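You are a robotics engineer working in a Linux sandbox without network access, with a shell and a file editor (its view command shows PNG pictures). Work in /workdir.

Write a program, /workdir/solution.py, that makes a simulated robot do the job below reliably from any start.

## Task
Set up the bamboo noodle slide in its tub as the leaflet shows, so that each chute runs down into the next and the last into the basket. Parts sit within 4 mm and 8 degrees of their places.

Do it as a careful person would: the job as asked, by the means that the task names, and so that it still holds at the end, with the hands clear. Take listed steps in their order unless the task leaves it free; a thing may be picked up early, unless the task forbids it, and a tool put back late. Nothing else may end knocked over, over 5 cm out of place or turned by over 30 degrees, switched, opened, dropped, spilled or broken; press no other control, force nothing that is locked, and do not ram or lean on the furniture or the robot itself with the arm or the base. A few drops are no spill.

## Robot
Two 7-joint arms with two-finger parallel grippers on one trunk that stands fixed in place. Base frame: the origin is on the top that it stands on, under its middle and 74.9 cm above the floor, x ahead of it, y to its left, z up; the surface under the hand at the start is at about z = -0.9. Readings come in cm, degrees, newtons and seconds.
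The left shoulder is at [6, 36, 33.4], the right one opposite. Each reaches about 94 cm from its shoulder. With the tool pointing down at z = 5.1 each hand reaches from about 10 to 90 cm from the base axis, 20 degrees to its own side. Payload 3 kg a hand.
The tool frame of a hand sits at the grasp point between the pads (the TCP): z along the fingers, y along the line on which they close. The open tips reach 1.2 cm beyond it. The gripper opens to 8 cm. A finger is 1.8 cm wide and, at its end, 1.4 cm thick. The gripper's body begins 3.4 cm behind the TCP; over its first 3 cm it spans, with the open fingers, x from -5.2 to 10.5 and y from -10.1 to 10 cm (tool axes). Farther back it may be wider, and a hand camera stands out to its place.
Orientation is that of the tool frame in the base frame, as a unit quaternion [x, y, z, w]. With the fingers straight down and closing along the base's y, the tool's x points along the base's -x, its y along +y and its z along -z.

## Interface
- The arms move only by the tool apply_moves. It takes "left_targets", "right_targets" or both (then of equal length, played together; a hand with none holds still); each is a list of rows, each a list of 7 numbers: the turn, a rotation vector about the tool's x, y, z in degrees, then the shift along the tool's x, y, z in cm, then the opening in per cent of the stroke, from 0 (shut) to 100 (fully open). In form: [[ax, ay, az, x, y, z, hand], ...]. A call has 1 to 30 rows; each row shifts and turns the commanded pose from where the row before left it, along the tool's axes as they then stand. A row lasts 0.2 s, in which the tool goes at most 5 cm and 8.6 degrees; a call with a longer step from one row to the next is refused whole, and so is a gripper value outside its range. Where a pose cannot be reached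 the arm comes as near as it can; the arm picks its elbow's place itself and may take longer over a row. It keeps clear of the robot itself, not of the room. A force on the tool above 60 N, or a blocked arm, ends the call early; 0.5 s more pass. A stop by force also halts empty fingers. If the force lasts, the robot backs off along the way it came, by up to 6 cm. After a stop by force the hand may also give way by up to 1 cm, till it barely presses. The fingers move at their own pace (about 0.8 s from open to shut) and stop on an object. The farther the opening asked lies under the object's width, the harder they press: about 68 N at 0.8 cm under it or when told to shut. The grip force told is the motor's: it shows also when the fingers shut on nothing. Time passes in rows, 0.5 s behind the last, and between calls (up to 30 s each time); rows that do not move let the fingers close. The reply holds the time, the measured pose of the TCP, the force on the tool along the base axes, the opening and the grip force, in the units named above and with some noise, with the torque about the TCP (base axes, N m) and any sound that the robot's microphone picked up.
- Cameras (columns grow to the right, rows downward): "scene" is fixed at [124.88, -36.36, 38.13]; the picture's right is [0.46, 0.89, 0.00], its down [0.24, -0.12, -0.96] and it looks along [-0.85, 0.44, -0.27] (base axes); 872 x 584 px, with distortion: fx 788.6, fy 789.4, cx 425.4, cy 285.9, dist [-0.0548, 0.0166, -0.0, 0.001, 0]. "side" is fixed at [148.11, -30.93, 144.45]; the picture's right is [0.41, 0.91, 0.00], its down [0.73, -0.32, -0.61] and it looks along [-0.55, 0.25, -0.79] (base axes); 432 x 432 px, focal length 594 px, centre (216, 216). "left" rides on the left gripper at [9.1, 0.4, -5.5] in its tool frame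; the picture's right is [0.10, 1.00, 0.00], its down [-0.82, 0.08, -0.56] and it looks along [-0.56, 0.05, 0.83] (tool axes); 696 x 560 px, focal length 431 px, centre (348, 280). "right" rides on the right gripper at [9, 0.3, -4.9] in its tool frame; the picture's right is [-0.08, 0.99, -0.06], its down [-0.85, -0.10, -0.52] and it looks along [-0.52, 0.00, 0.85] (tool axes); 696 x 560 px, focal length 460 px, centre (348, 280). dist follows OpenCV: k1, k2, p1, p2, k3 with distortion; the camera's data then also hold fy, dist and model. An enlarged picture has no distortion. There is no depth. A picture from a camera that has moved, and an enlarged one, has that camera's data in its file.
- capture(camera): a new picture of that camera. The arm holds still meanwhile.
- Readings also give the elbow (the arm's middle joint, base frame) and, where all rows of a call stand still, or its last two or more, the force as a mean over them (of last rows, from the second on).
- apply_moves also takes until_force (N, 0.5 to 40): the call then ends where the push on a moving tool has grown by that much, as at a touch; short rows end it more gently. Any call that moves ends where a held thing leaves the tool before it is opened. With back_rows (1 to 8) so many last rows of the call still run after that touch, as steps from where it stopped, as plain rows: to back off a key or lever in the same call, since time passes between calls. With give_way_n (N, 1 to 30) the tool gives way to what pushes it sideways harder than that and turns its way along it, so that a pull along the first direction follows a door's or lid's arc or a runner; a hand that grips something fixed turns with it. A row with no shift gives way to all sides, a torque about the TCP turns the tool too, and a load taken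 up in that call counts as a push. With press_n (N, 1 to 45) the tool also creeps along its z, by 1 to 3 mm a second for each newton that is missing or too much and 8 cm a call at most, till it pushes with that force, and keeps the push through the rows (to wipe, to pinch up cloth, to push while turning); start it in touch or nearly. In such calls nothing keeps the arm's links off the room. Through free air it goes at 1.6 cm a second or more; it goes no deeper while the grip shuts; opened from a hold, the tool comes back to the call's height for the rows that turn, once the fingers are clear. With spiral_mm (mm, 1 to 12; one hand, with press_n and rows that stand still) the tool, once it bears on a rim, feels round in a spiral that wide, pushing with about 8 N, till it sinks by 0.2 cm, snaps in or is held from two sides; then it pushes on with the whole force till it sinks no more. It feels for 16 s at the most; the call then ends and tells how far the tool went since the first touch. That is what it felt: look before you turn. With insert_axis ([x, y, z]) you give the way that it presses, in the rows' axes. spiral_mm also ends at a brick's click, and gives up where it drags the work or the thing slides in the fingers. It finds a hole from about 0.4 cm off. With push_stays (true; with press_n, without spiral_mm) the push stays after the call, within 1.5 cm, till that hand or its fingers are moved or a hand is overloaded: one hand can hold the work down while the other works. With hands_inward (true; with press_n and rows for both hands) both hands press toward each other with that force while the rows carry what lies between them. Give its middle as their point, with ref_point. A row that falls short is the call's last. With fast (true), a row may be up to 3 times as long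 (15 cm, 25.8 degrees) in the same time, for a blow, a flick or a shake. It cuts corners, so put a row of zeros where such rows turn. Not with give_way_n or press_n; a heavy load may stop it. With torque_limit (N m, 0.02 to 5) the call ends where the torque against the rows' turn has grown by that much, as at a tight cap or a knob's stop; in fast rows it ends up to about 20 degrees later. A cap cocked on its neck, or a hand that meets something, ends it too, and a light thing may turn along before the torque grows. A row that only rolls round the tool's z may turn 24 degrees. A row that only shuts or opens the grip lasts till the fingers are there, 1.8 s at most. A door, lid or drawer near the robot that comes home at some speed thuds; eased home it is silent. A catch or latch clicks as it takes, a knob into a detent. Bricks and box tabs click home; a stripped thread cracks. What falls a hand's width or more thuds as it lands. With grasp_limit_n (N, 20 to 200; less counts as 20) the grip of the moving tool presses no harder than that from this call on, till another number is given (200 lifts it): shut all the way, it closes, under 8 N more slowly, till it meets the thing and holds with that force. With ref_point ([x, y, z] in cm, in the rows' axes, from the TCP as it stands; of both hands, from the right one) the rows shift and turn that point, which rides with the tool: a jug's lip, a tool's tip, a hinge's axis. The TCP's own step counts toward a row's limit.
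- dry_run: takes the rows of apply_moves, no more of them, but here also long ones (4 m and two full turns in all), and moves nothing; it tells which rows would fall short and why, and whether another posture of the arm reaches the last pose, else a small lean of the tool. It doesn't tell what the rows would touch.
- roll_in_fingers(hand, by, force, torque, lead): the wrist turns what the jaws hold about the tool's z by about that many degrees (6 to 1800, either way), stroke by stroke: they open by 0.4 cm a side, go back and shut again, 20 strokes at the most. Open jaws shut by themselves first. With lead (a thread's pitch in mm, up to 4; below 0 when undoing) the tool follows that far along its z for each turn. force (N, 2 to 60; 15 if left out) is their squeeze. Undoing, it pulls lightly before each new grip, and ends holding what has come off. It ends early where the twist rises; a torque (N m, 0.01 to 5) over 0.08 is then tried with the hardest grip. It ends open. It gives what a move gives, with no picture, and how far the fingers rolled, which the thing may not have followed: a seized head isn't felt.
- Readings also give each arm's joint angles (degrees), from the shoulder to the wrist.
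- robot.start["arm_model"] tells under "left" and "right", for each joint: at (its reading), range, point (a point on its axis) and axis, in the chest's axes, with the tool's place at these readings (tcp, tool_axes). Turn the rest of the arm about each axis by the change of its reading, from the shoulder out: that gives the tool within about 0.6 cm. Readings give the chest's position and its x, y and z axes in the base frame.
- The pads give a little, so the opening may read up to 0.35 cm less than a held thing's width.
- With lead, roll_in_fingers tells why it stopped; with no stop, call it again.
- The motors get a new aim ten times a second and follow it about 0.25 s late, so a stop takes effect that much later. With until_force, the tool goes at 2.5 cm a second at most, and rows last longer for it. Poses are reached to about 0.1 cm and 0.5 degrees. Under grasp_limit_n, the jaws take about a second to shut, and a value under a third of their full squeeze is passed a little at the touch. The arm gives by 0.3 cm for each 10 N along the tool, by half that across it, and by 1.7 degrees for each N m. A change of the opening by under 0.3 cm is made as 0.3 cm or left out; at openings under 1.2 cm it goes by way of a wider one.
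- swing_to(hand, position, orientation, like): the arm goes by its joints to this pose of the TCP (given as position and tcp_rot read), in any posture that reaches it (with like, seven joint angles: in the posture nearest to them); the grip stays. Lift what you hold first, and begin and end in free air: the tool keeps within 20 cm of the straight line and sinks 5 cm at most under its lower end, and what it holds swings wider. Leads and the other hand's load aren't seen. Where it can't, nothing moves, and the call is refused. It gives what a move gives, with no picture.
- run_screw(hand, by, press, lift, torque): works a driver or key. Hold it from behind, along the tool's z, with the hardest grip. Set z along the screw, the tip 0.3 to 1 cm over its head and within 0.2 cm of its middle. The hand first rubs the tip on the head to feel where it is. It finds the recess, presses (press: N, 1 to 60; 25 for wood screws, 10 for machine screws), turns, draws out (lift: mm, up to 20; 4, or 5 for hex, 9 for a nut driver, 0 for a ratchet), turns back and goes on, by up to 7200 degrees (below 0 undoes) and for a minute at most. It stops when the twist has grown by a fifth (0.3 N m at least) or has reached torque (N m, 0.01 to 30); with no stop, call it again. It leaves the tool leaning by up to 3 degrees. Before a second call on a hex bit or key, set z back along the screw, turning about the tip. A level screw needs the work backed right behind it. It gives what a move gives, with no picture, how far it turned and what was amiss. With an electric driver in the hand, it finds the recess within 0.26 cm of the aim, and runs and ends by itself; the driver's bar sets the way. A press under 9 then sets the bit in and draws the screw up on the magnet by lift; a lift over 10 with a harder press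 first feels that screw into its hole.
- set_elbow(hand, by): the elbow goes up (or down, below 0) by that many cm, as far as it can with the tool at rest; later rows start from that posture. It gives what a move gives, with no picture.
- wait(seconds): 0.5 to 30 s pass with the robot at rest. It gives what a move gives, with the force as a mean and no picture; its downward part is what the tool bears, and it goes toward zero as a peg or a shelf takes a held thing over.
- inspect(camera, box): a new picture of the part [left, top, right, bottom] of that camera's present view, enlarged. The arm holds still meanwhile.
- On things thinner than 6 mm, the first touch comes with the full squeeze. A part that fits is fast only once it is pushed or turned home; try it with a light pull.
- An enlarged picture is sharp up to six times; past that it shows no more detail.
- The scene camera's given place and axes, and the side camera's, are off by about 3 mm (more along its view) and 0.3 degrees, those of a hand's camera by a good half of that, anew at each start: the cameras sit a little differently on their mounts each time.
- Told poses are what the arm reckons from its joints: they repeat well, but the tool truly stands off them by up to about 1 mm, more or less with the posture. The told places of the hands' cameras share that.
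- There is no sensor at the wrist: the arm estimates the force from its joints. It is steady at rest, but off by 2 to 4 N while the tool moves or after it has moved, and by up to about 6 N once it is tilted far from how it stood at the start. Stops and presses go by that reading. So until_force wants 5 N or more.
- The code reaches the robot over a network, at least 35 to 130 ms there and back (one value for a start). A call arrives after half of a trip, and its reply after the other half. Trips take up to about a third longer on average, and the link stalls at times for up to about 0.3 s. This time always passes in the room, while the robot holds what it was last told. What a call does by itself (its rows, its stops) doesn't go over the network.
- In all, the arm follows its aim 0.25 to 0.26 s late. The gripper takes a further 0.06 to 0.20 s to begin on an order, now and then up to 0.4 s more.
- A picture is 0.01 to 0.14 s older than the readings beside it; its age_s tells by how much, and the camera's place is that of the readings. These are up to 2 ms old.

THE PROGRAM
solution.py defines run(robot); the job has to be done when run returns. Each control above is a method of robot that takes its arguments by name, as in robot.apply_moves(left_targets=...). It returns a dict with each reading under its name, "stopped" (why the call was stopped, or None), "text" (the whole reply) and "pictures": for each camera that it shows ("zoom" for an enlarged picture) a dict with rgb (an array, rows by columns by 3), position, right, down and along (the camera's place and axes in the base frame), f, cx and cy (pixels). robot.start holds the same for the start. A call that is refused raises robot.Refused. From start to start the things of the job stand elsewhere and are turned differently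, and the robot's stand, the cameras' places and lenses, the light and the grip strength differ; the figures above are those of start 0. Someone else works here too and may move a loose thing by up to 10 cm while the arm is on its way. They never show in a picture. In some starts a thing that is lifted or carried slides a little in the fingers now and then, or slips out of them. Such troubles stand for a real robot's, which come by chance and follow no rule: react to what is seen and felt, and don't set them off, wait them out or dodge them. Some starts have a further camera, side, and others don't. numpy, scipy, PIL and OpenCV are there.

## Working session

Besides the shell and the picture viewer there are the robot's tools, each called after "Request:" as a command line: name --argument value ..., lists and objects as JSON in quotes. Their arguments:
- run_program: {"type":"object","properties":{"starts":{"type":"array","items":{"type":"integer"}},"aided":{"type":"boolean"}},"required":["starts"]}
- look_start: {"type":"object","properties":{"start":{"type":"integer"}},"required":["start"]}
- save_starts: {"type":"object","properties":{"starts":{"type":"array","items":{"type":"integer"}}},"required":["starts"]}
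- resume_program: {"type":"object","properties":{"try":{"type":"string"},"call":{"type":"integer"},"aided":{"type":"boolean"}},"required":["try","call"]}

Start 0 reads:
t: 0.0
left_position: [61.5, 14.92, 29.58]
left_tcp_rot: [0.0, 1.0, 0.0, 0.0]
left_ft_force: [0.0, 0.0, 0.0]
left_ft_torque: [0.0, 0.0, 0.0]
left_gripper_width: 8.0
left_gripper_force: 0.1
left_joint angles: [16.5, 9.8, 4.6, 111.6, -0.9, 58.7, 21.4]
left_elbow: [18.7, 31.58, 63.21]
right_position: [57.57, -29.97, 34.18]
right_tcp_rot: [0.0, 1.0, 0.0, 0.0]
right_ft_force: [0.0, 0.0, 0.0]
right_ft_torque: [0.0, 0.0, 0.0]
right_gripper_width: 8.0
right_gripper_force: 0.0
right_joint angles: [4.3, -5.2, 2.3, 123.2, 0.3, 62.0, 6.5]
right_elbow: [11.29, -35.28, 65.6]
chest position: [0.0, -0.02, 33.4]
chest axes: [[1.0, 0.0, 0.0], [0.0, 1.0, 0.0], [0.0, 0.0, 1.0]]
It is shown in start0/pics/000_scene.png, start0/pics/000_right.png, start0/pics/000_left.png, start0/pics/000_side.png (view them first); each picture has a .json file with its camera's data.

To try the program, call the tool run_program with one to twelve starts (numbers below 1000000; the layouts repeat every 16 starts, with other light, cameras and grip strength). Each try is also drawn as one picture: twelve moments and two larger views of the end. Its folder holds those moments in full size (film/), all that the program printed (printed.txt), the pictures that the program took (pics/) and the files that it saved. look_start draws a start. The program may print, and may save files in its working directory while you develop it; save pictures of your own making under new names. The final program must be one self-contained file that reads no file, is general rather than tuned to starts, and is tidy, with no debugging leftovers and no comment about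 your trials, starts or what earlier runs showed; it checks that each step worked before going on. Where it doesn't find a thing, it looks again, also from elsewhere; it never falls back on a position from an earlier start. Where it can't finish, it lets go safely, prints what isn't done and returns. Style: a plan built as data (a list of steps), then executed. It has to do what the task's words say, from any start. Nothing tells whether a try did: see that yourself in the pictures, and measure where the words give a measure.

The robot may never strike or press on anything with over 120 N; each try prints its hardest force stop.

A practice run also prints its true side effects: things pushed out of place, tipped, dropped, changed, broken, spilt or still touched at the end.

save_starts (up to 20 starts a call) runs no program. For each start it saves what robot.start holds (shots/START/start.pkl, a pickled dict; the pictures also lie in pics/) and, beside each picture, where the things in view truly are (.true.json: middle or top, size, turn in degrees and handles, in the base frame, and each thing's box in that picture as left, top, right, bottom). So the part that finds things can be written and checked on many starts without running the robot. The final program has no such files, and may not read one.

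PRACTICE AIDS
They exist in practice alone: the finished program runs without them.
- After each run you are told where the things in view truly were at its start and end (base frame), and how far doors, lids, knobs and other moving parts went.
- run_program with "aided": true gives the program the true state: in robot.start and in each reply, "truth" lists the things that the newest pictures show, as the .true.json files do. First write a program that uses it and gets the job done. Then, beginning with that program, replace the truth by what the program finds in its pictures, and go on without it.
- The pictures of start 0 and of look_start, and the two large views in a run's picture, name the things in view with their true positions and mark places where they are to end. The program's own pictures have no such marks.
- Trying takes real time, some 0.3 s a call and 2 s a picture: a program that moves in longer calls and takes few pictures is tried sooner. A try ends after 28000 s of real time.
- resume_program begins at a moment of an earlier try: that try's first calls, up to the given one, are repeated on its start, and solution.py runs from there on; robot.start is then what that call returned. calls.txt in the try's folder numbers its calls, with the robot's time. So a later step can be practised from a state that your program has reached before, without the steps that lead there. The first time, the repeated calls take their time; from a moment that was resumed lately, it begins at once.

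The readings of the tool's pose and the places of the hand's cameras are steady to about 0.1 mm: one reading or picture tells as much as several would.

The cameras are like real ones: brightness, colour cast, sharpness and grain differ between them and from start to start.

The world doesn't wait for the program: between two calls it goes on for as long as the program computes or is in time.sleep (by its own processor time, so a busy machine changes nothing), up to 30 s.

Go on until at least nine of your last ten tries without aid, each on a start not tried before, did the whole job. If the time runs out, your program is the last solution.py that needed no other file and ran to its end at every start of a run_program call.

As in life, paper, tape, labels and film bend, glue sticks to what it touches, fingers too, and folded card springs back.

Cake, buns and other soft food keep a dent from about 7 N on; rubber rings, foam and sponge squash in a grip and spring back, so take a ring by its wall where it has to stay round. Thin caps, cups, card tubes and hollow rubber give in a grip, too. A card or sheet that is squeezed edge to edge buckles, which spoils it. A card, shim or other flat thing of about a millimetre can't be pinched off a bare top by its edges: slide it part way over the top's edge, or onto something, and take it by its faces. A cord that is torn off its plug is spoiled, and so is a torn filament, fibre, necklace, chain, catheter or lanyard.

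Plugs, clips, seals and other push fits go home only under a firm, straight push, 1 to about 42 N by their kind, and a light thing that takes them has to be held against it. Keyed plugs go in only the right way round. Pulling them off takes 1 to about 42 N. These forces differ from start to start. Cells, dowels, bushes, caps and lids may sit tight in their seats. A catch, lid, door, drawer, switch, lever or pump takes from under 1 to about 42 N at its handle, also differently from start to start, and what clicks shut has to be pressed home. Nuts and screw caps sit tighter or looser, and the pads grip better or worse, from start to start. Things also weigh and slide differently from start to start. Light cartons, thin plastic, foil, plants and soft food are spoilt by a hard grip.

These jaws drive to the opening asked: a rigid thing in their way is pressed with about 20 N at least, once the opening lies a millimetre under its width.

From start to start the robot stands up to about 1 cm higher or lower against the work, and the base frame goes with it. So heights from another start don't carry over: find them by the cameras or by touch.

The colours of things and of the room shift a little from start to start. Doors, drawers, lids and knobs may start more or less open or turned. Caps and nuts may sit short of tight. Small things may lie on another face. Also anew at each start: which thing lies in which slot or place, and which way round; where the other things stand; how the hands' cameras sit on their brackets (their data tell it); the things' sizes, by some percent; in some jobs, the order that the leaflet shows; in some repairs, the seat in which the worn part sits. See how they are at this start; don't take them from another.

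```bash
cd /workdir; ls -laR . | head -50; cat start0/pics/*.json; nproc; free -g
```

```text
.:
total 16
drwxr-xr-x  4 agent agent 4096 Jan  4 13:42 .
drwxr-xr-x 22 root  root  4096 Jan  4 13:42 ..
drwxr-xr-x  2 agent agent 4096 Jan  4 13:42 pics
drwxr-xr-x  3 agent agent 4096 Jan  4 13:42 start0

./pics:
total 8
drwxr-xr-x 2 agent agent 4096 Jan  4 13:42 .
drwxr-xr-x 4 agent agent 4096 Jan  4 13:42 ..

./start0:
total 12
drwxr-xr-x 3 agent agent 4096 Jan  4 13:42 .
drwxr-xr-x 4 agent agent 4096 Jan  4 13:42 ..
drwxr-xr-x 2 agent agent 4096 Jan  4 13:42 pics

./start0/pics:
total 2052
drwxr-xr-x 2 agent agent   4096 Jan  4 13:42 .
drwxr-xr-x 3 agent agent   4096 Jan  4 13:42 ..
-rw-r--r-- 1 agent agent    196 Jan  1  1970 000_left.json
-rw-r--r-- 1 agent agent 549656 Jan  1  1970 000_left.png
-rw-r--r-- 1 agent agent    196 Jan  1  1970 000_right.json
-rw-r--r-- 1 agent agent 505742 Jan  1  1970 000_right.png
-rw-r--r-- 1 agent agent    270 Jan  1  1970 000_scene.json
-rw-r--r-- 1 agent agent 682371 Jan  1  1970 000_scene.png
-rw-r--r-- 1 agent agent    196 Jan  1  1970 000_side.json
-rw-r--r-- 1 agent agent 331409 Jan  1  1970 000_side.png
{"position": [52.45, 15.32, 35.05], "right": [-0.0968, 0.9953, -0.0039], "down": [0.8252, 0.0824, 0.5589], "along": [0.5566, 0.0509, -0.8292], "f": 431.0, "cx": 348.0, "cy": 280.0, "age_s": 0.083}{"position": [48.51, -29.74, 39.17], "right": [0.0835, 0.9949, 0.0565], "down": [0.8483, -0.1007, 0.5199], "along": [0.5229, 0.0044, -0.8523], "f": 460.5, "cx": 348.0, "cy": 280.0, "age_s": 0.073}{"position": [124.88, -36.36, 38.13], "right": [0.4621, 0.8868, 0.0], "down": [0.2399, -0.125, -0.9627], "along": [-0.8538, 0.4449, -0.2705], "f": 788.6, "cx": 425.4, "cy": 285.9, "fy": 789.4, "dist": [-0.0548, 0.0166, -0.0, 0.001, 0], "model": "radial",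 "age_s": 0.093}{"position": [148.11, -30.93, 144.45], "right": [0.4056, 0.914, 0.0], "down": [0.7263, -0.3223, -0.6071], "along": [-0.5549, 0.2463, -0.7946], "f": 593.5, "cx": 216.0, "cy": 216.0, "age_s": 0.094}2
               total        used        free      shared  buff/cache   available
Mem:               3           0           3           0           0           3
Swap:              0           0           0
```

View /workdir/start0/pics/000_scene.png

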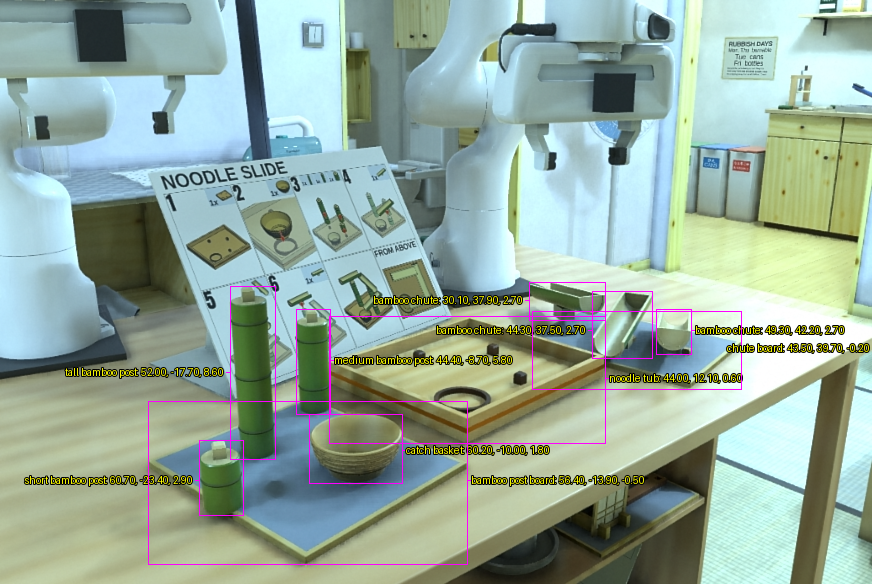

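View /workdir/start0/pics/000_right.png

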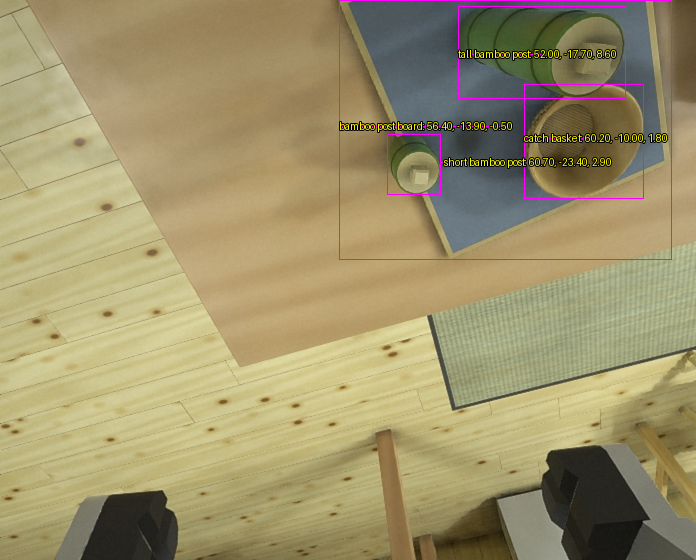

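View /workdir/start0/pics/000_left.png

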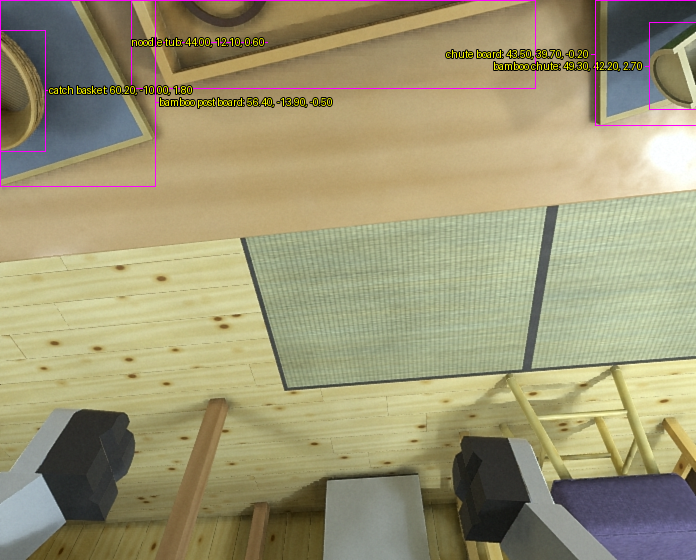

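View /workdir/start0/pics/000_side.png

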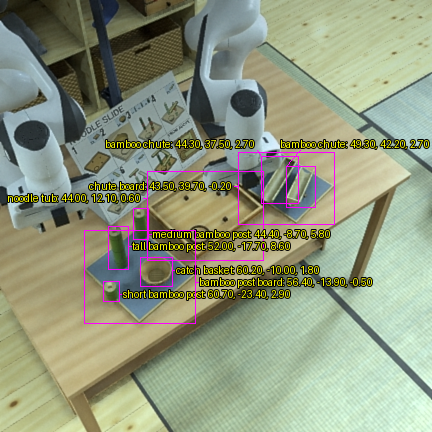

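Request:
save_starts --starts '[0,1,2,3,4,5,6,7,8,9,10,11,12,13,14,15]'

```text
shots/0: start.pkl, pics/000_scene.true.json, pics/000_right.true.json, pics/000_left.true.json, pics/000_side.true.json
shots/1: start.pkl, pics/000_scene.true.json, pics/000_right.true.json, pics/000_left.true.json, pics/000_side.true.json
shots/2: start.pkl, pics/000_scene.true.json, pics/000_right.true.json, pics/000_left.true.json, pics/000_side.true.json
shots/3: start.pkl, pics/000_scene.true.json, pics/000_right.true.json, pics/000_left.true.json, pics/000_side.true.json
shots/4: start.pkl, pics/000_scene.true.json, pics/000_right.true.json, pics/000_left.true.json, pics/000_side.true.json
shots/5: start.pkl, pics/000_scene.true.json, pics/000_right.true.json, pics/000_left.true.json, pics/000_side.true.json
shots/6: start.pkl, pics/000_scene.true.json, pics/000_right.true.json, pics/000_left.true.json, pics/000_side.true.json
shots/7: start.pkl, pics/000_scene.true.json, pics/000_right.true.json, pics/000_left.true.json, pics/000_side.true.json
shots/8: start.pkl, pics/000_scene.true.json, pics/000_right.true.json, pics/000_left.true.json, pics/000_side.true.json
shots/9: start.pkl, pics/000_scene.true.json, pics/000_right.true.json, pics/000_left.true.json, pics/000_side.true.json
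shots/10: start.pkl, pics/000_scene.true.json, pics/000_right.true.json, pics/000_left.true.json, pics/000_side.true.json
shots/11: start.pkl, pics/000_scene.true.json, pics/000_right.true.json, pics/000_left.true.json, pics/000_side.true.json
shots/12: start.pkl, pics/000_scene.true.json, pics/000_right.true.json, pics/000_left.true.json, pics/000_side.true.json
shots/13: start.pkl, pics/000_scene.true.json, pics/000_right.true.json, pics/000_left.true.json, pics/000_side.true.json
shots/14: start.pkl, pics/000_scene.true.json, pics/000_right.true.json, pics/000_left.true.json, pics/000_side.true.json
shots/15: start.pkl, pics/000_scene.true.json, pics/000_right.true.json, pics/000_left.true.json, pics/000_side.true.json
```

```bash
cd /workdir; ls -la shots/0 shots/0/pics; cat shots/0/pics/000_scene.true.json; echo; python3 -c "
import pickle
d=pickle.load(open('shots/0/start.pkl','rb'))
for k,v in d.items():
    if k=='pictures':
        for c,p in v.items(): print(c,{a:(b if a!='rgb' else b.shape) for a,b in p.items()})
    else: print(k,v)
"; python3 -c "import cv2,scipy,numpy,PIL,sys;print(cv2.__version__,scipy.__version__,numpy.__version__,PIL.__version__,sys.version)"; pip list 2>/dev/null
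```

```text
shots/0:
total 4340
drwxr-xr-x  3 agent agent    4096 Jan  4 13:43 .
drwxr-xr-x 18 agent agent    4096 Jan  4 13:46 ..
drwxr-xr-x  2 agent agent    4096 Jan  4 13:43 pics
-rw-r--r--  1 agent agent 4431296 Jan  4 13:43 start.pkl

shots/0/pics:
total 2112
drwxr-xr-x 2 agent agent   4096 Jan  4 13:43 .
drwxr-xr-x 3 agent agent   4096 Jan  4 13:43 ..
-rw-r--r-- 1 agent agent    196 Jan  1  1970 000_left.json
-rw-r--r-- 1 agent agent 567251 Jan  1  1970 000_left.png
-rw-r--r-- 1 agent agent   1513 Jan  1  1970 000_left.true.json
-rw-r--r-- 1 agent agent    196 Jan  1  1970 000_right.json
-rw-r--r-- 1 agent agent 525858 Jan  1  1970 000_right.png
-rw-r--r-- 1 agent agent   1492 Jan  1  1970 000_right.true.json
-rw-r--r-- 1 agent agent    270 Jan  1  1970 000_scene.json
-rw-r--r-- 1 agent agent 699205 Jan  1  1970 000_scene.png
-rw-r--r-- 1 agent agent   1672 Jan  1  1970 000_scene.true.json
-rw-r--r-- 1 agent agent    196 Jan  1  1970 000_side.json
-rw-r--r-- 1 agent agent 320040 Jan  1  1970 000_side.png
-rw-r--r-- 1 agent agent   1642 Jan  1  1970 000_side.true.json
{"time_s": 0.0, "things": [{"name": "noodle tub", "centre": [44.0, 12.1, 0.6], "size": [26.6, 23.6, 3.1], "yaw": 108.0, "tilt": 0, "foot_top_z": [-0.9, 2.2], "box": [329, 316, 605, 443]}, {"name": "catch basket", "centre": [60.2, -10.0, 1.8], "size": [8.9, 8.9, 4.0], "yaw": 65.0, "tilt": 0, "foot_top_z": [-0.2, 3.8], "box": [309, 414, 402, 483]}, {"name": "short bamboo post", "centre": [60.7, -23.4, 2.9], "size": [3.5, 3.5, 6.2], "yaw": 82.0, "tilt": 0, "foot_top_z": [-0.2, 6.0], "box": [199, 440, 243, 515]}, {"name": "bamboo chute", "centre": [49.3, 42.2, 2.7], "size": [16.9, 4.3, 5.7], "yaw": 134.0, "tilt": 0, "foot_top_z": [-0.2, 5.6], "box": [656, 309, 691, 354]}, {"name": "medium bamboo post", "centre":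 [44.4, -8.7, 5.8], "size": [3.5, 3.5, 11.9], "yaw": -104.0, "tilt": 0, "foot_top_z": [-0.2, 11.7], "box": [296, 309, 330, 414]}, {"name": "bamboo chute", "centre": [44.3, 37.5, 2.7], "size": [16.9, 4.3, 5.7], "yaw": -55.0, "tilt": 0, "foot_top_z": [-0.2, 5.6], "box": [592, 291, 652, 358]}, {"name": "tall bamboo post", "centre": [52.0, -17.7, 8.6], "size": [3.5, 3.5, 17.6], "yaw": -9.0, "tilt": 0, "foot_top_z": [-0.2, 17.5], "box": [230, 286, 275, 459]}, {"name": "bamboo chute", "centre": [30.1, 37.9, 2.7], "size": [16.9, 4.3, 5.7], "yaw": 171.0, "tilt": 0, "foot_top_z": [-0.2, 5.6], "box": [529, 282, 605, 320]}, {"name": "bamboo post board", "centre": [56.4, -13.9, -0.5], "size": [21.3, 24.4, 0.8], "yaw": 111.0, "tilt": 0, "foot_top_z": [-0.9, -0.2], "box": [148, 401, 467, 564]}, {"name": "chute board", "centre": [43.5, 39.7, -0.2], "size": [20.0, 25.5, 1.6], "yaw": 114.0, "tilt": 0, "foot_top_z": [-0.9, 0.6], "box": [532, 311, 741, 389]}]}
stopped None
text t: 0.0
left_position: [61.5, 14.92, 29.58]
left_tcp_rot: [0.0, 1.0, 0.0, 0.0]
left_ft_force: [0.0, 0.0, 0.0]
left_ft_torque: [0.0, 0.0, 0.0]
left_gripper_width: 8.0
left_gripper_force: 0.1
left_joint angles: [16.5, 9.8, 4.6, 111.6, -0.9, 58.7, 21.4]
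left_elbow: [18.7, 31.58, 63.21]
right_position: [57.57, -29.97, 34.18]
right_tcp_rot: [0.0, 1.0, 0.0, 0.0]
right_ft_force: [0.0, 0.0, 0.0]
right_ft_torque: [0.0, 0.0, 0.0]
right_gripper_width: 8.0
right_gripper_force: 0.0
right_joint angles: [4.3, -5.2, 2.3, 123.2, 0.3, 62.0, 6.5]
right_elbow: [11.29, -35.28, 65.6]
chest position: [0.0, -0.02, 33.4]
chest axes: [[1.0, 0.0, 0.0], [0.0, 1.0, 0.0], [0.0, 0.0, 1.0]]
t 0.0
left_position [61.5, 14.92, 29.58]
left_tcp_rot [0.0, 1.0, 0.0, 0.0]
left_ft_force [0.0, 0.0, 0.0]
left_ft_torque [0.0, 0.0, 0.0]
left_gripper_width 8.0
left_gripper_force 0.1
left_joint angles [16.5, 9.8, 4.6, 111.6, -0.9, 58.7, 21.4]
left_elbow [18.7, 31.58, 63.21]
right_position [57.57, -29.97, 34.18]
right_tcp_rot [0.0, 1.0, 0.0, 0.0]
right_ft_force [0.0, 0.0, 0.0]
right_ft_torque [0.0, 0.0, 0.0]
right_gripper_width 8.0
right_gripper_force 0.0
right_joint angles [4.3, -5.2, 2.3, 123.2, 0.3, 62.0, 6.5]
right_elbow [11.29, -35.28, 65.6]
chest position [0.0, -0.02, 33.4]
chest axes [[1.0, 0.0, 0.0], [0.0, 1.0, 0.0], [0.0, 0.0, 1.0]]
scene {'position': array([124.88, -36.36,  38.13]), 'right': array([0.4621, 0.8868, 0.    ]), 'down': array([ 0.2399, -0.125 , -0.9627]), 'along': array([-0.8538,  0.4449, -0.2705]), 'f': 788.6, 'cx': 425.4, 'cy': 285.9, 'fy': 789.4, 'dist': array([-0.0548,  0.0166, -0.    ,  0.001 ,  0.    ]), 'model': 'radial', 'age_s': 0.093, 'rgb': (584, 872, 3)}
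right {'position': array([ 48.51, -29.74,  39.17]), 'right': array([0.0835, 0.9949, 0.0565]), 'down': array([ 0.8483, -0.1007,  0.5199]), 'along': array([ 0.5229,  0.0044, -0.8523]), 'f': 460.5, 'cx': 348.0, 'cy': 280.0, 'age_s': 0.073, 'rgb': (560, 696, 3)}
left {'position': array([52.45, 15.32, 35.05]), 'right': array([-0.0968,  0.9953, -0.0039]), 'down': array([0.8252, 0.0824, 0.5589]), 'along': array([ 0.5566,  0.0509, -0.8292]), 'f': 431.0, 'cx': 348.0, 'cy': 280.0, 'age_s': 0.083, 'rgb': (560, 696, 3)}
side {'position': array([148.11, -30.93, 144.45]), 'right': array([0.4056, 0.914 , 0.    ]), 'down': array([ 0.7263, -0.3223, -0.6071]), 'along': array([-0.5549,  0.2463, -0.7946]), 'f': 593.5, 'cx': 216.0, 'cy': 216.0, 'age_s': 0.094, 'rgb': (432, 432, 3)}
arm_model {'left': {'at': [16.47, 9.75, 4.55, 111.56, -0.9, 58.68, 21.44], 'range': [[-164.0, 164.0], [-99.0, 99.0], [-164.0, 164.0], [6.0, 174.0], [-164.0, 164.0], [-33.0, 179.0], [-209.0, 119.0]], 'point': [[6.0, 36.0, 0.0], [6.0, 36.0, 0.0], [11.13, 34.48, 31.15], [18.72, 31.56, 29.75], [53.31, 18.13, 16.86], [53.31, 18.13, 16.86], [61.51, 14.91, 6.17]], 'axis': [[0.0, 0.0, -1.0], [0.2834, 0.959, 0.0], [-0.1625, 0.048, -0.9855], [0.3576, 0.9338, -0.0135], [-0.7956, 0.3121, 0.5193], [0.3652, 0.9309, -0.0001], [-0.0006, 0.0003, 1.0]], 'slides': [False, False, False, False, False, False, False], 'tcp': [61.51, 14.91, -3.83], 'tool_axes': [[-1.0, -0.0005, -0.0006], [-0.0005, 1.0, -0.0003], [0.0006, -0.0003, -1.0]]}, 'right': {'at': [4.31, -5.24, 2.31, 123.22, 0.26, 62.03, 6.52], 'range': [[-164.0, 164.0], [-99.0, 99.0], [-164.0, 164.0], [6.0, 174.0], [-164.0, 164.0], [-33.0, 179.0], [-209.0, 119.0]], 'point': [[6.0, -36.0, 0.0], [6.0, -36.0, 0.0], [3.12, -36.22, 31.47], [11.28, -35.27, 32.22], [48.82, -30.96, 21.49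], [48.82, -30.96, 21.49], [57.56, -29.96, 10.79]], 'axis': [[0.0, 0.0, 1.0], [-0.0752, 0.9972, 0.0], [-0.0911, -0.0069, 0.9958], [-0.1151, 0.9933, -0.0037], [0.8774, 0.1, -0.4692], [-0.113, 0.9936, 0.0003], [-0.0002, 0.0003, -1.0]], 'slides': [False, False, False, False, False, False, False], 'tcp': [57.56, -29.96, 0.79], 'tool_axes': [[-1.0, 0.0005, 0.0002], [0.0005, 1.0, 0.0003], [-0.0002, 0.0003, -1.0]]}}
4.12.0 1.16.1 2.3.5 12.3.0 3.13.15 (main, Aug  5 2026, 12:25:43) [GCC 15.3.0]
```

View /workdir/shots/0/pics/000_scene.png

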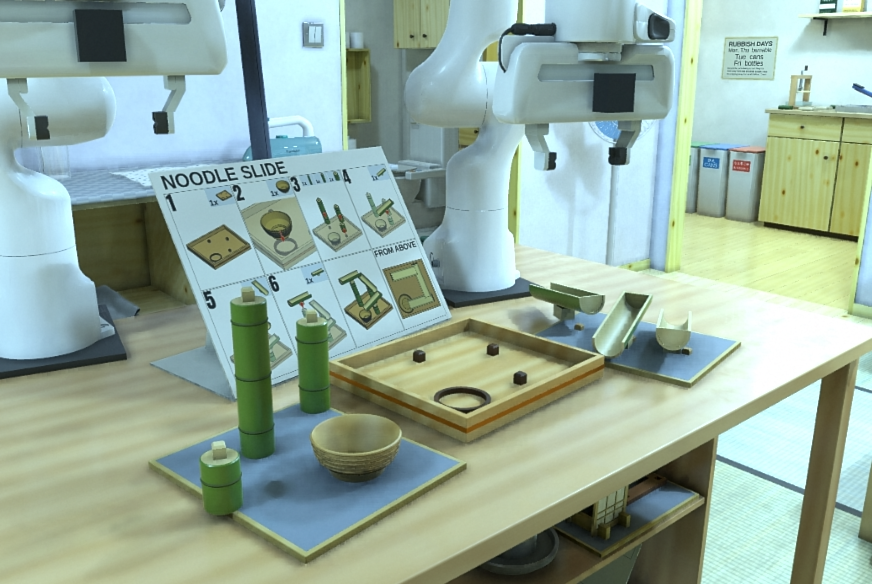

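```bash
cd /workdir; mkdir -p tmp; cat > mont.py <<'E'
import sys,cv2,numpy as np
def mont(files,out,cols=2,w=None,crop=None):
    ims=[cv2.imread(f) if isinstance(f,str) else f for f in files]
    if crop: ims=[i[crop[1]:crop[3],crop[0]:crop[2]] for i in ims]
    w=w or ims[0].shape[1]
    ims=[cv2.resize(i,(w,int(i.shape[0]*w/i.shape[1])),interpolation=cv2.INTER_AREA if w<i.shape[1] else cv2.INTER_CUBIC) for i in ims]
    h=max(i.shape[0] for i in ims)
    rows=(len(ims)+cols-1)//cols
    M=np.zeros((rows*h,cols*w,3),np.uint8)
    for k,i in enumerate(ims):
        M[(k//cols)*h:(k//cols)*h+i.shape[0],(k%cols)*w:(k%cols+1)*w]=i
    cv2.imwrite(out,M)
if __name__=='__main__':
    mont(sys.argv[4:],sys.argv[1],int(sys.argv[2]),int(sys.argv[3]))
E
python3 mont.py tmp/m.png 4 480 $(for i in $(seq 0 15); do echo shots/$i/pics/000_scene.png; done)
python3 - <<'E'
import json,pickle
for i in range(16):
    d=pickle.load(open(f'/workdir/shots/{i}/start.pkl','rb'))
    print(i,list(d['pictures']),d['left_position'],d['right_position'],d['pictures']['scene']['position'],d['pictures']['scene']['f'],d['pictures']['scene']['rgb'].shape,d['pictures']['left']['f'],d['pictures']['left']['rgb'].shape)
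    T=json.load(open(f'/workdir/shots/{i}/pics/000_scene.true.json'))['things']
    if i<8:
      for t in sorted(T,key=lambda t:t['name']):
        print('   ',t['name'],t['centre'],t['size'],t['yaw'],t['tilt'],t['foot_top_z'],[k for k in t if k not in('name','centre','size','yaw','tilt','foot_top_z','box')])
E
```

```text
0 ['scene', 'right', 'left', 'side'] [61.5, 14.92, 29.58] [57.57, -29.97, 34.18] [124.88 -36.36  38.13] 788.6 (584, 872, 3) 431.0 (560, 696, 3)
    bamboo chute [49.3, 42.2, 2.7] [16.9, 4.3, 5.7] 134.0 0 [-0.2, 5.6] []
    bamboo chute [44.3, 37.5, 2.7] [16.9, 4.3, 5.7] -55.0 0 [-0.2, 5.6] []
    bamboo chute [30.1, 37.9, 2.7] [16.9, 4.3, 5.7] 171.0 0 [-0.2, 5.6] []
    bamboo post board [56.4, -13.9, -0.5] [21.3, 24.4, 0.8] 111.0 0 [-0.9, -0.2] []
    catch basket [60.2, -10.0, 1.8] [8.9, 8.9, 4.0] 65.0 0 [-0.2, 3.8] []
    chute board [43.5, 39.7, -0.2] [20.0, 25.5, 1.6] 114.0 0 [-0.9, 0.6] []
    medium bamboo post [44.4, -8.7, 5.8] [3.5, 3.5, 11.9] -104.0 0 [-0.2, 11.7] []
    noodle tub [44.0, 12.1, 0.6] [26.6, 23.6, 3.1] 108.0 0 [-0.9, 2.2] []
    short bamboo post [60.7, -23.4, 2.9] [3.5, 3.5, 6.2] 82.0 0 [-0.2, 6.0] []
    tall bamboo post [52.0, -17.7, 8.6] [3.5, 3.5, 17.6] -9.0 0 [-0.2, 17.5] []
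1 ['scene', 'right', 'left', 'side'] [54.53, 3.46, 29.97] [49.6, -36.62, 30.5] [95.14 77.17 56.49] 694.5 (584, 872, 3) 494.2 (560, 696, 3)
    bamboo chute [66.9, 31.5, 3.5] [16.5, 4.2, 5.6] -123.0 0 [0.7, 6.3] []
    bamboo chute [60.4, 35.7, 3.5] [16.5, 4.2, 5.6] -123.0 0 [0.7, 6.3] []
    bamboo chute [36.0, 32.6, 2.7] [16.5, 4.2, 5.6] -4.0 0 [-0.1, 5.5] []
    bamboo post board [49.2, -23.3, 0.3] [21.2, 24.6, 0.8] 69.0 0 [-0.1, 0.7] []
    catch basket [60.0, -26.8, 2.6] [8.6, 8.6, 3.9] -63.0 0 [0.7, 4.6] []
    chute board [60.3, 35.6, 0.7] [20.5, 23.7, 1.6] 57.0 0 [-0.1, 1.6] []
    medium bamboo post [45.7, -16.0, 6.5] [3.5, 3.5, 11.6] 98.0 0 [0.7, 12.3] []
    noodle slide leaflet [22.7, 4.5, 13.2] [42.0, 19.3, 26.5] 78.0 0 [-0.1, 26.4] []
    noodle tub [50.4, 5.3, 1.4] [25.9, 23.0, 3.1] 72.0 0 [-0.1, 3.0] []
    short bamboo post [52.1, -30.8, 3.7] [3.5, 3.5, 6.0] -127.0 0 [0.7, 6.7] []
    tall bamboo post [38.8, -25.1, 9.2] [3.5, 3.5, 17.2] -90.0 0 [0.7, 17.8] []
2 ['scene', 'right', 'left', 'side'] [65.2, 1.29, 35.63] [41.04, -36.25, 36.37] [ 65.82 -81.88  38.75] 765.4 (584, 872, 3) 451.8 (560, 696, 3)
    bamboo chute [66.0, 29.9, 3.6] [17.3, 4.4, 5.8] -120.0 0 [0.7, 6.5] []
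    bamboo chute [59.7, 36.9, 3.6] [17.3, 4.4, 5.8] -123.0 0 [0.7, 6.5] []
    bamboo chute [38.0, 37.7, 2.8] [17.3, 4.4, 5.8] 149.0 0 [-0.2, 5.7] []
    bamboo post board [48.0, -22.6, 0.3] [19.1, 25.2, 0.9] 78.0 0 [-0.2, 0.7] []
    catch basket [53.6, -19.8, 2.8] [9.0, 9.0, 4.1] 96.0 0 [0.7, 4.8] []
    medium bamboo post [36.6, -23.9, 6.8] [3.6, 3.6, 12.1] 64.0 0 [0.7, 12.8] []
    noodle tub [50.1, 3.9, 1.4] [27.1, 24.1, 3.2] 79.0 0 [-0.2, 3.1] []
    short bamboo post [44.8, -31.0, 3.9] [3.6, 3.6, 6.3] 164.0 0 [0.7, 7.0] []
    tall bamboo post [38.4, -18.3, 9.7] [3.6, 3.6, 18.0] -141.0 0 [0.7, 18.7] []
3 ['scene', 'right', 'left', 'side'] [52.95, 20.88, 27.15] [56.33, -21.53, 29.85] [91.64 95.97 42.09] 796.4 (584, 872, 3) 514.1 (560, 696, 3)
    bamboo chute [46.6, 51.2, 2.7] [16.9, 4.3, 5.7] 120.0 0 [-0.2, 5.5] []
    bamboo chute [38.5, 45.4, 2.7] [16.9, 4.3, 5.7] -67.0 0 [-0.2, 5.5] []
    bamboo chute [30.5, 39.7, 2.7] [16.9, 4.3, 5.7] -75.0 0 [-0.2, 5.5] []
    bamboo post board [50.1, -11.4, -0.6] [19.8, 26.5, 0.8] 81.0 0 [-0.9, -0.2] []
    catch basket [46.5, -17.1, 1.8] [8.8, 8.8, 4.0] -120.0 0 [-0.2, 3.8] []
    chute board [38.5, 45.4, -0.2] [21.1, 23.6, 1.5] 113.0 0 [-0.9, 0.5] []
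    medium bamboo post [39.2, -1.3, 5.8] [3.5, 3.5, 11.9] 5.0 0 [-0.2, 11.7] []
    noodle slide leaflet [16.3, 5.7, 12.3] [42.0, 19.3, 26.5] 104.0 0 [-0.9, 25.6] []
    noodle tub [47.7, 17.2, 0.6] [26.5, 23.6, 3.1] 99.0 0 [-0.9, 2.2] []
    short bamboo post [57.7, -20.5, 2.9] [3.5, 3.5, 6.2] -145.0 0 [-0.2, 6.0] []
    tall bamboo post [47.1, -3.7, 8.6] [3.5, 3.5, 17.6] 63.0 0 [-0.2, 17.4] []
4 ['scene', 'right', 'left', 'side'] [52.66, 21.24, 35.15] [60.86, -28.53, 32.17] [95.45 83.18 48.08] 668.3 (584, 872, 3) 496.0 (560, 696, 3)
    bamboo chute [60.2, 42.0, 2.9] [16.7, 4.3, 5.6] 84.0 0 [0.1, 5.8] []
    bamboo chute [52.3, 43.9, 2.9] [16.7, 4.3, 5.6] -102.0 0 [0.1, 5.8] []
    bamboo chute [35.3, 41.5, 2.2] [16.7, 4.3, 5.6] -16.0 1 [-0.7, 5.1] []
    bamboo post board [51.7, -13.9, -0.3] [18.8, 26.2, 0.8] 87.0 0 [-0.7, 0.1] []
    catch basket [61.2, -8.1, 2.1] [8.7, 8.7, 3.9] 50.0 0 [0.1, 4.0] []
    chute board [52.3, 43.8, 0.1] [21.0, 24.7, 1.5] 78.0 0 [-0.7, 0.9] []
    medium bamboo post [44.3, -12.5, 6.0] [3.5, 3.5, 11.7] -38.0 0 [0.1, 11.8] []
    noodle slide leaflet [22.2, 8.1, 12.6] [42.0, 19.3, 26.5] 96.0 0 [-0.7, 25.9] []
    noodle tub [50.3, 16.0, 0.9] [26.1, 23.2, 3.1] 87.0 0 [-0.7, 2.4] []
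    short bamboo post [50.5, -20.3, 3.1] [3.5, 3.5, 6.1] 180.0 0 [0.1, 6.2] []
    tall bamboo post [42.7, -17.4, 8.8] [3.5, 3.5, 17.3] -113.0 0 [0.1, 17.4] []
5 ['scene', 'right', 'left', 'side'] [52.09, 20.56, 28.22] [60.27, -27.2, 29.62] [100.71 -54.18  48.19] 778.1 (584, 872, 3) 466.0 (560, 696, 3)
    bamboo chute [52.6, 42.7, 2.9] [16.9, 4.3, 5.7] -79.0 0 [0.1, 5.8] []
    bamboo chute [44.6, 39.0, 2.9] [16.9, 4.3, 5.7] 97.0 0 [0.1, 5.8] []
    bamboo chute [34.3, 39.4, 2.9] [16.9, 4.3, 5.7] -66.0 0 [0.1, 5.8] []
    bamboo post board [52.9, -17.0, -0.3] [18.9, 23.4, 0.8] 85.0 0 [-0.7, 0.1] []
    catch basket [61.6, -14.2, 2.1] [8.8, 8.8, 4.0] 157.0 0 [0.1, 4.1] []
    chute board [44.5, 41.1, 0.1] [20.3, 25.2, 1.5] 101.0 0 [-0.7, 0.8] []
    medium bamboo post [50.0, -10.1, 6.0] [3.5, 3.5, 11.9] 60.0 0 [0.1, 11.9] []
    noodle slide leaflet [19.7, 6.8, 12.6] [42.0, 19.3, 26.5] 93.0 0 [-0.7, 25.9] []
    noodle tub [49.3, 12.1, 0.9] [26.4, 23.5, 3.1] 29.0 0 [-0.7, 2.5] []
    short bamboo post [41.2, -24.7, 3.2] [3.5, 3.5, 6.2] 100.0 0 [0.1, 6.3] []
    tall bamboo post [44.1, -7.9, 8.9] [3.5, 3.5, 17.5] 107.0 0 [0.1, 17.6] []
6 ['scene', 'right', 'left', 'side'] [54.81, 23.02, 35.45] [69.48, -36.03, 24.1] [53.84 94.71 49.76] 652.6 (584, 872, 3) 476.8 (560, 696, 3)
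    bamboo chute [60.4, 41.9, 2.8] [17.2, 4.4, 5.8] 91.0 0 [-0.1, 5.7] []
    bamboo chute [49.4, 41.8, 2.8] [17.2, 4.4, 5.8] -93.0 0 [-0.1, 5.7] []
    bamboo chute [22.7, 39.3, 2.1] [17.2, 4.4, 5.8] 159.0 0 [-0.8, 5.0] []
    bamboo post board [55.2, -17.8, -0.4] [19.9, 23.9, 0.8] 102.0 0 [-0.8, 0.0] []
    catch basket [65.0, -14.8, 2.0] [9.0, 9.0, 4.1] 35.0 0 [0.0, 4.0] []
    chute board [51.8, 42.4, -0.1] [22.0, 26.5, 1.5] 88.0 0 [-0.8, 0.6] []
    medium bamboo post [44.0, -12.7, 6.0] [3.6, 3.6, 12.1] 141.0 0 [0.0, 12.0] []
    noodle tub [49.6, 13.6, 0.8] [27.0, 24.0, 3.2] 92.0 0 [-0.8, 2.4] []
    short bamboo post [45.5, -28.3, 3.1] [3.6, 3.6, 6.3] -123.0 0 [0.0, 6.3] []
    tall bamboo post [50.6, -10.5, 8.9] [3.6, 3.6, 17.9] 78.0 0 [0.0, 17.8] []
7 ['scene', 'right', 'left', 'side'] [61.45, 24.16, 31.97] [47.16, -30.19, 27.93] [112.09 -53.58  35.54] 780.8 (584, 872, 3) 428.7 (560, 696, 3)
    bamboo chute [64.7, 36.8, 3.2] [17.9, 4.6, 6.1] -62.0 0 [0.2, 6.3] []
    bamboo chute [52.2, 41.3, 3.2] [17.9, 4.6, 6.1] -100.0 0 [0.2, 6.3] []
    bamboo chute [40.4, 43.2, 2.4] [17.9, 4.6, 6.1] 85.0 0 [-0.6, 5.5] []
    bamboo post board [53.3, -16.2, -0.2] [21.7, 26.3, 0.8] 91.0 0 [-0.6, 0.2] []
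    catch basket [57.6, -9.4, 2.3] [9.4, 9.4, 4.2] 85.0 0 [0.2, 4.5] []
    chute board [54.5, 41.1, 0.2] [20.4, 23.3, 1.6] 67.0 0 [-0.6, 1.0] []
    medium bamboo post [41.2, -18.4, 6.5] [3.7, 3.7, 12.6] 115.0 0 [0.2, 12.8] []
    noodle tub [50.8, 14.0, 1.1] [28.1, 25.0, 3.3] 74.0 0 [-0.6, 2.7] []
    short bamboo post [49.5, -24.1, 3.5] [3.7, 3.7, 6.6] -165.0 0 [0.2, 6.8] []
    tall bamboo post [45.2, -6.0, 9.5] [3.7, 3.7, 18.6] -157.0 0 [0.2, 18.8] []
8 ['scene', 'right', 'left', 'side'] [55.17, 5.56, 35.28] [45.04, -48.62, 36.07] [119.19 -58.79  57.14] 741.2 (584, 872, 3) 430.2 (560, 696, 3)
9 ['scene', 'right', 'left', 'side'] [55.64, -6.26, 31.9] [42.59, -41.22, 32.4] [ 59.7  -91.13  40.65] 788.6 (584, 872, 3) 505.6 (560, 696, 3)
10 ['scene', 'right', 'left', 'side'] [55.6, -6.39, 33.11] [31.07, -42.12, 35.61] [ 101.55 -120.2    42.06] 773.0 (584, 872, 3) 449.8 (560, 696, 3)
11 ['scene', 'right', 'left', 'side'] [55.74, 6.05, 33.12] [48.12, -38.79, 30.31] [ 88.5  -78.07  37.1 ] 765.4 (584, 872, 3) 434.3 (560, 696, 3)
12 ['scene', 'right', 'left', 'side'] [59.38, 22.66, 32.15] [60.4, -27.05, 30.51] [109.01  89.37  47.63] 698.8 (584, 872, 3) 486.0 (560, 696, 3)
13 ['scene', 'right', 'left', 'side'] [56.33, 15.72, 32.59] [56.47, -27.75, 34.45] [84.53 98.5  43.82] 767.3 (584, 872, 3) 499.3 (560, 696, 3)
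14 ['scene', 'right', 'left', 'side'] [48.46, -1.55, 34.58] [39.38, -38.49, 34.1] [125.89 -56.54  40.24] 754.8 (584, 872, 3) 461.0 (560, 696, 3)
15 ['scene', 'right', 'left', 'side'] [64.93, 19.22, 36.16] [48.92, -32.35, 36.07] [106.63 -73.89  43.94] 709.0 (584, 872, 3) 477.2 (560, 696, 3)
```

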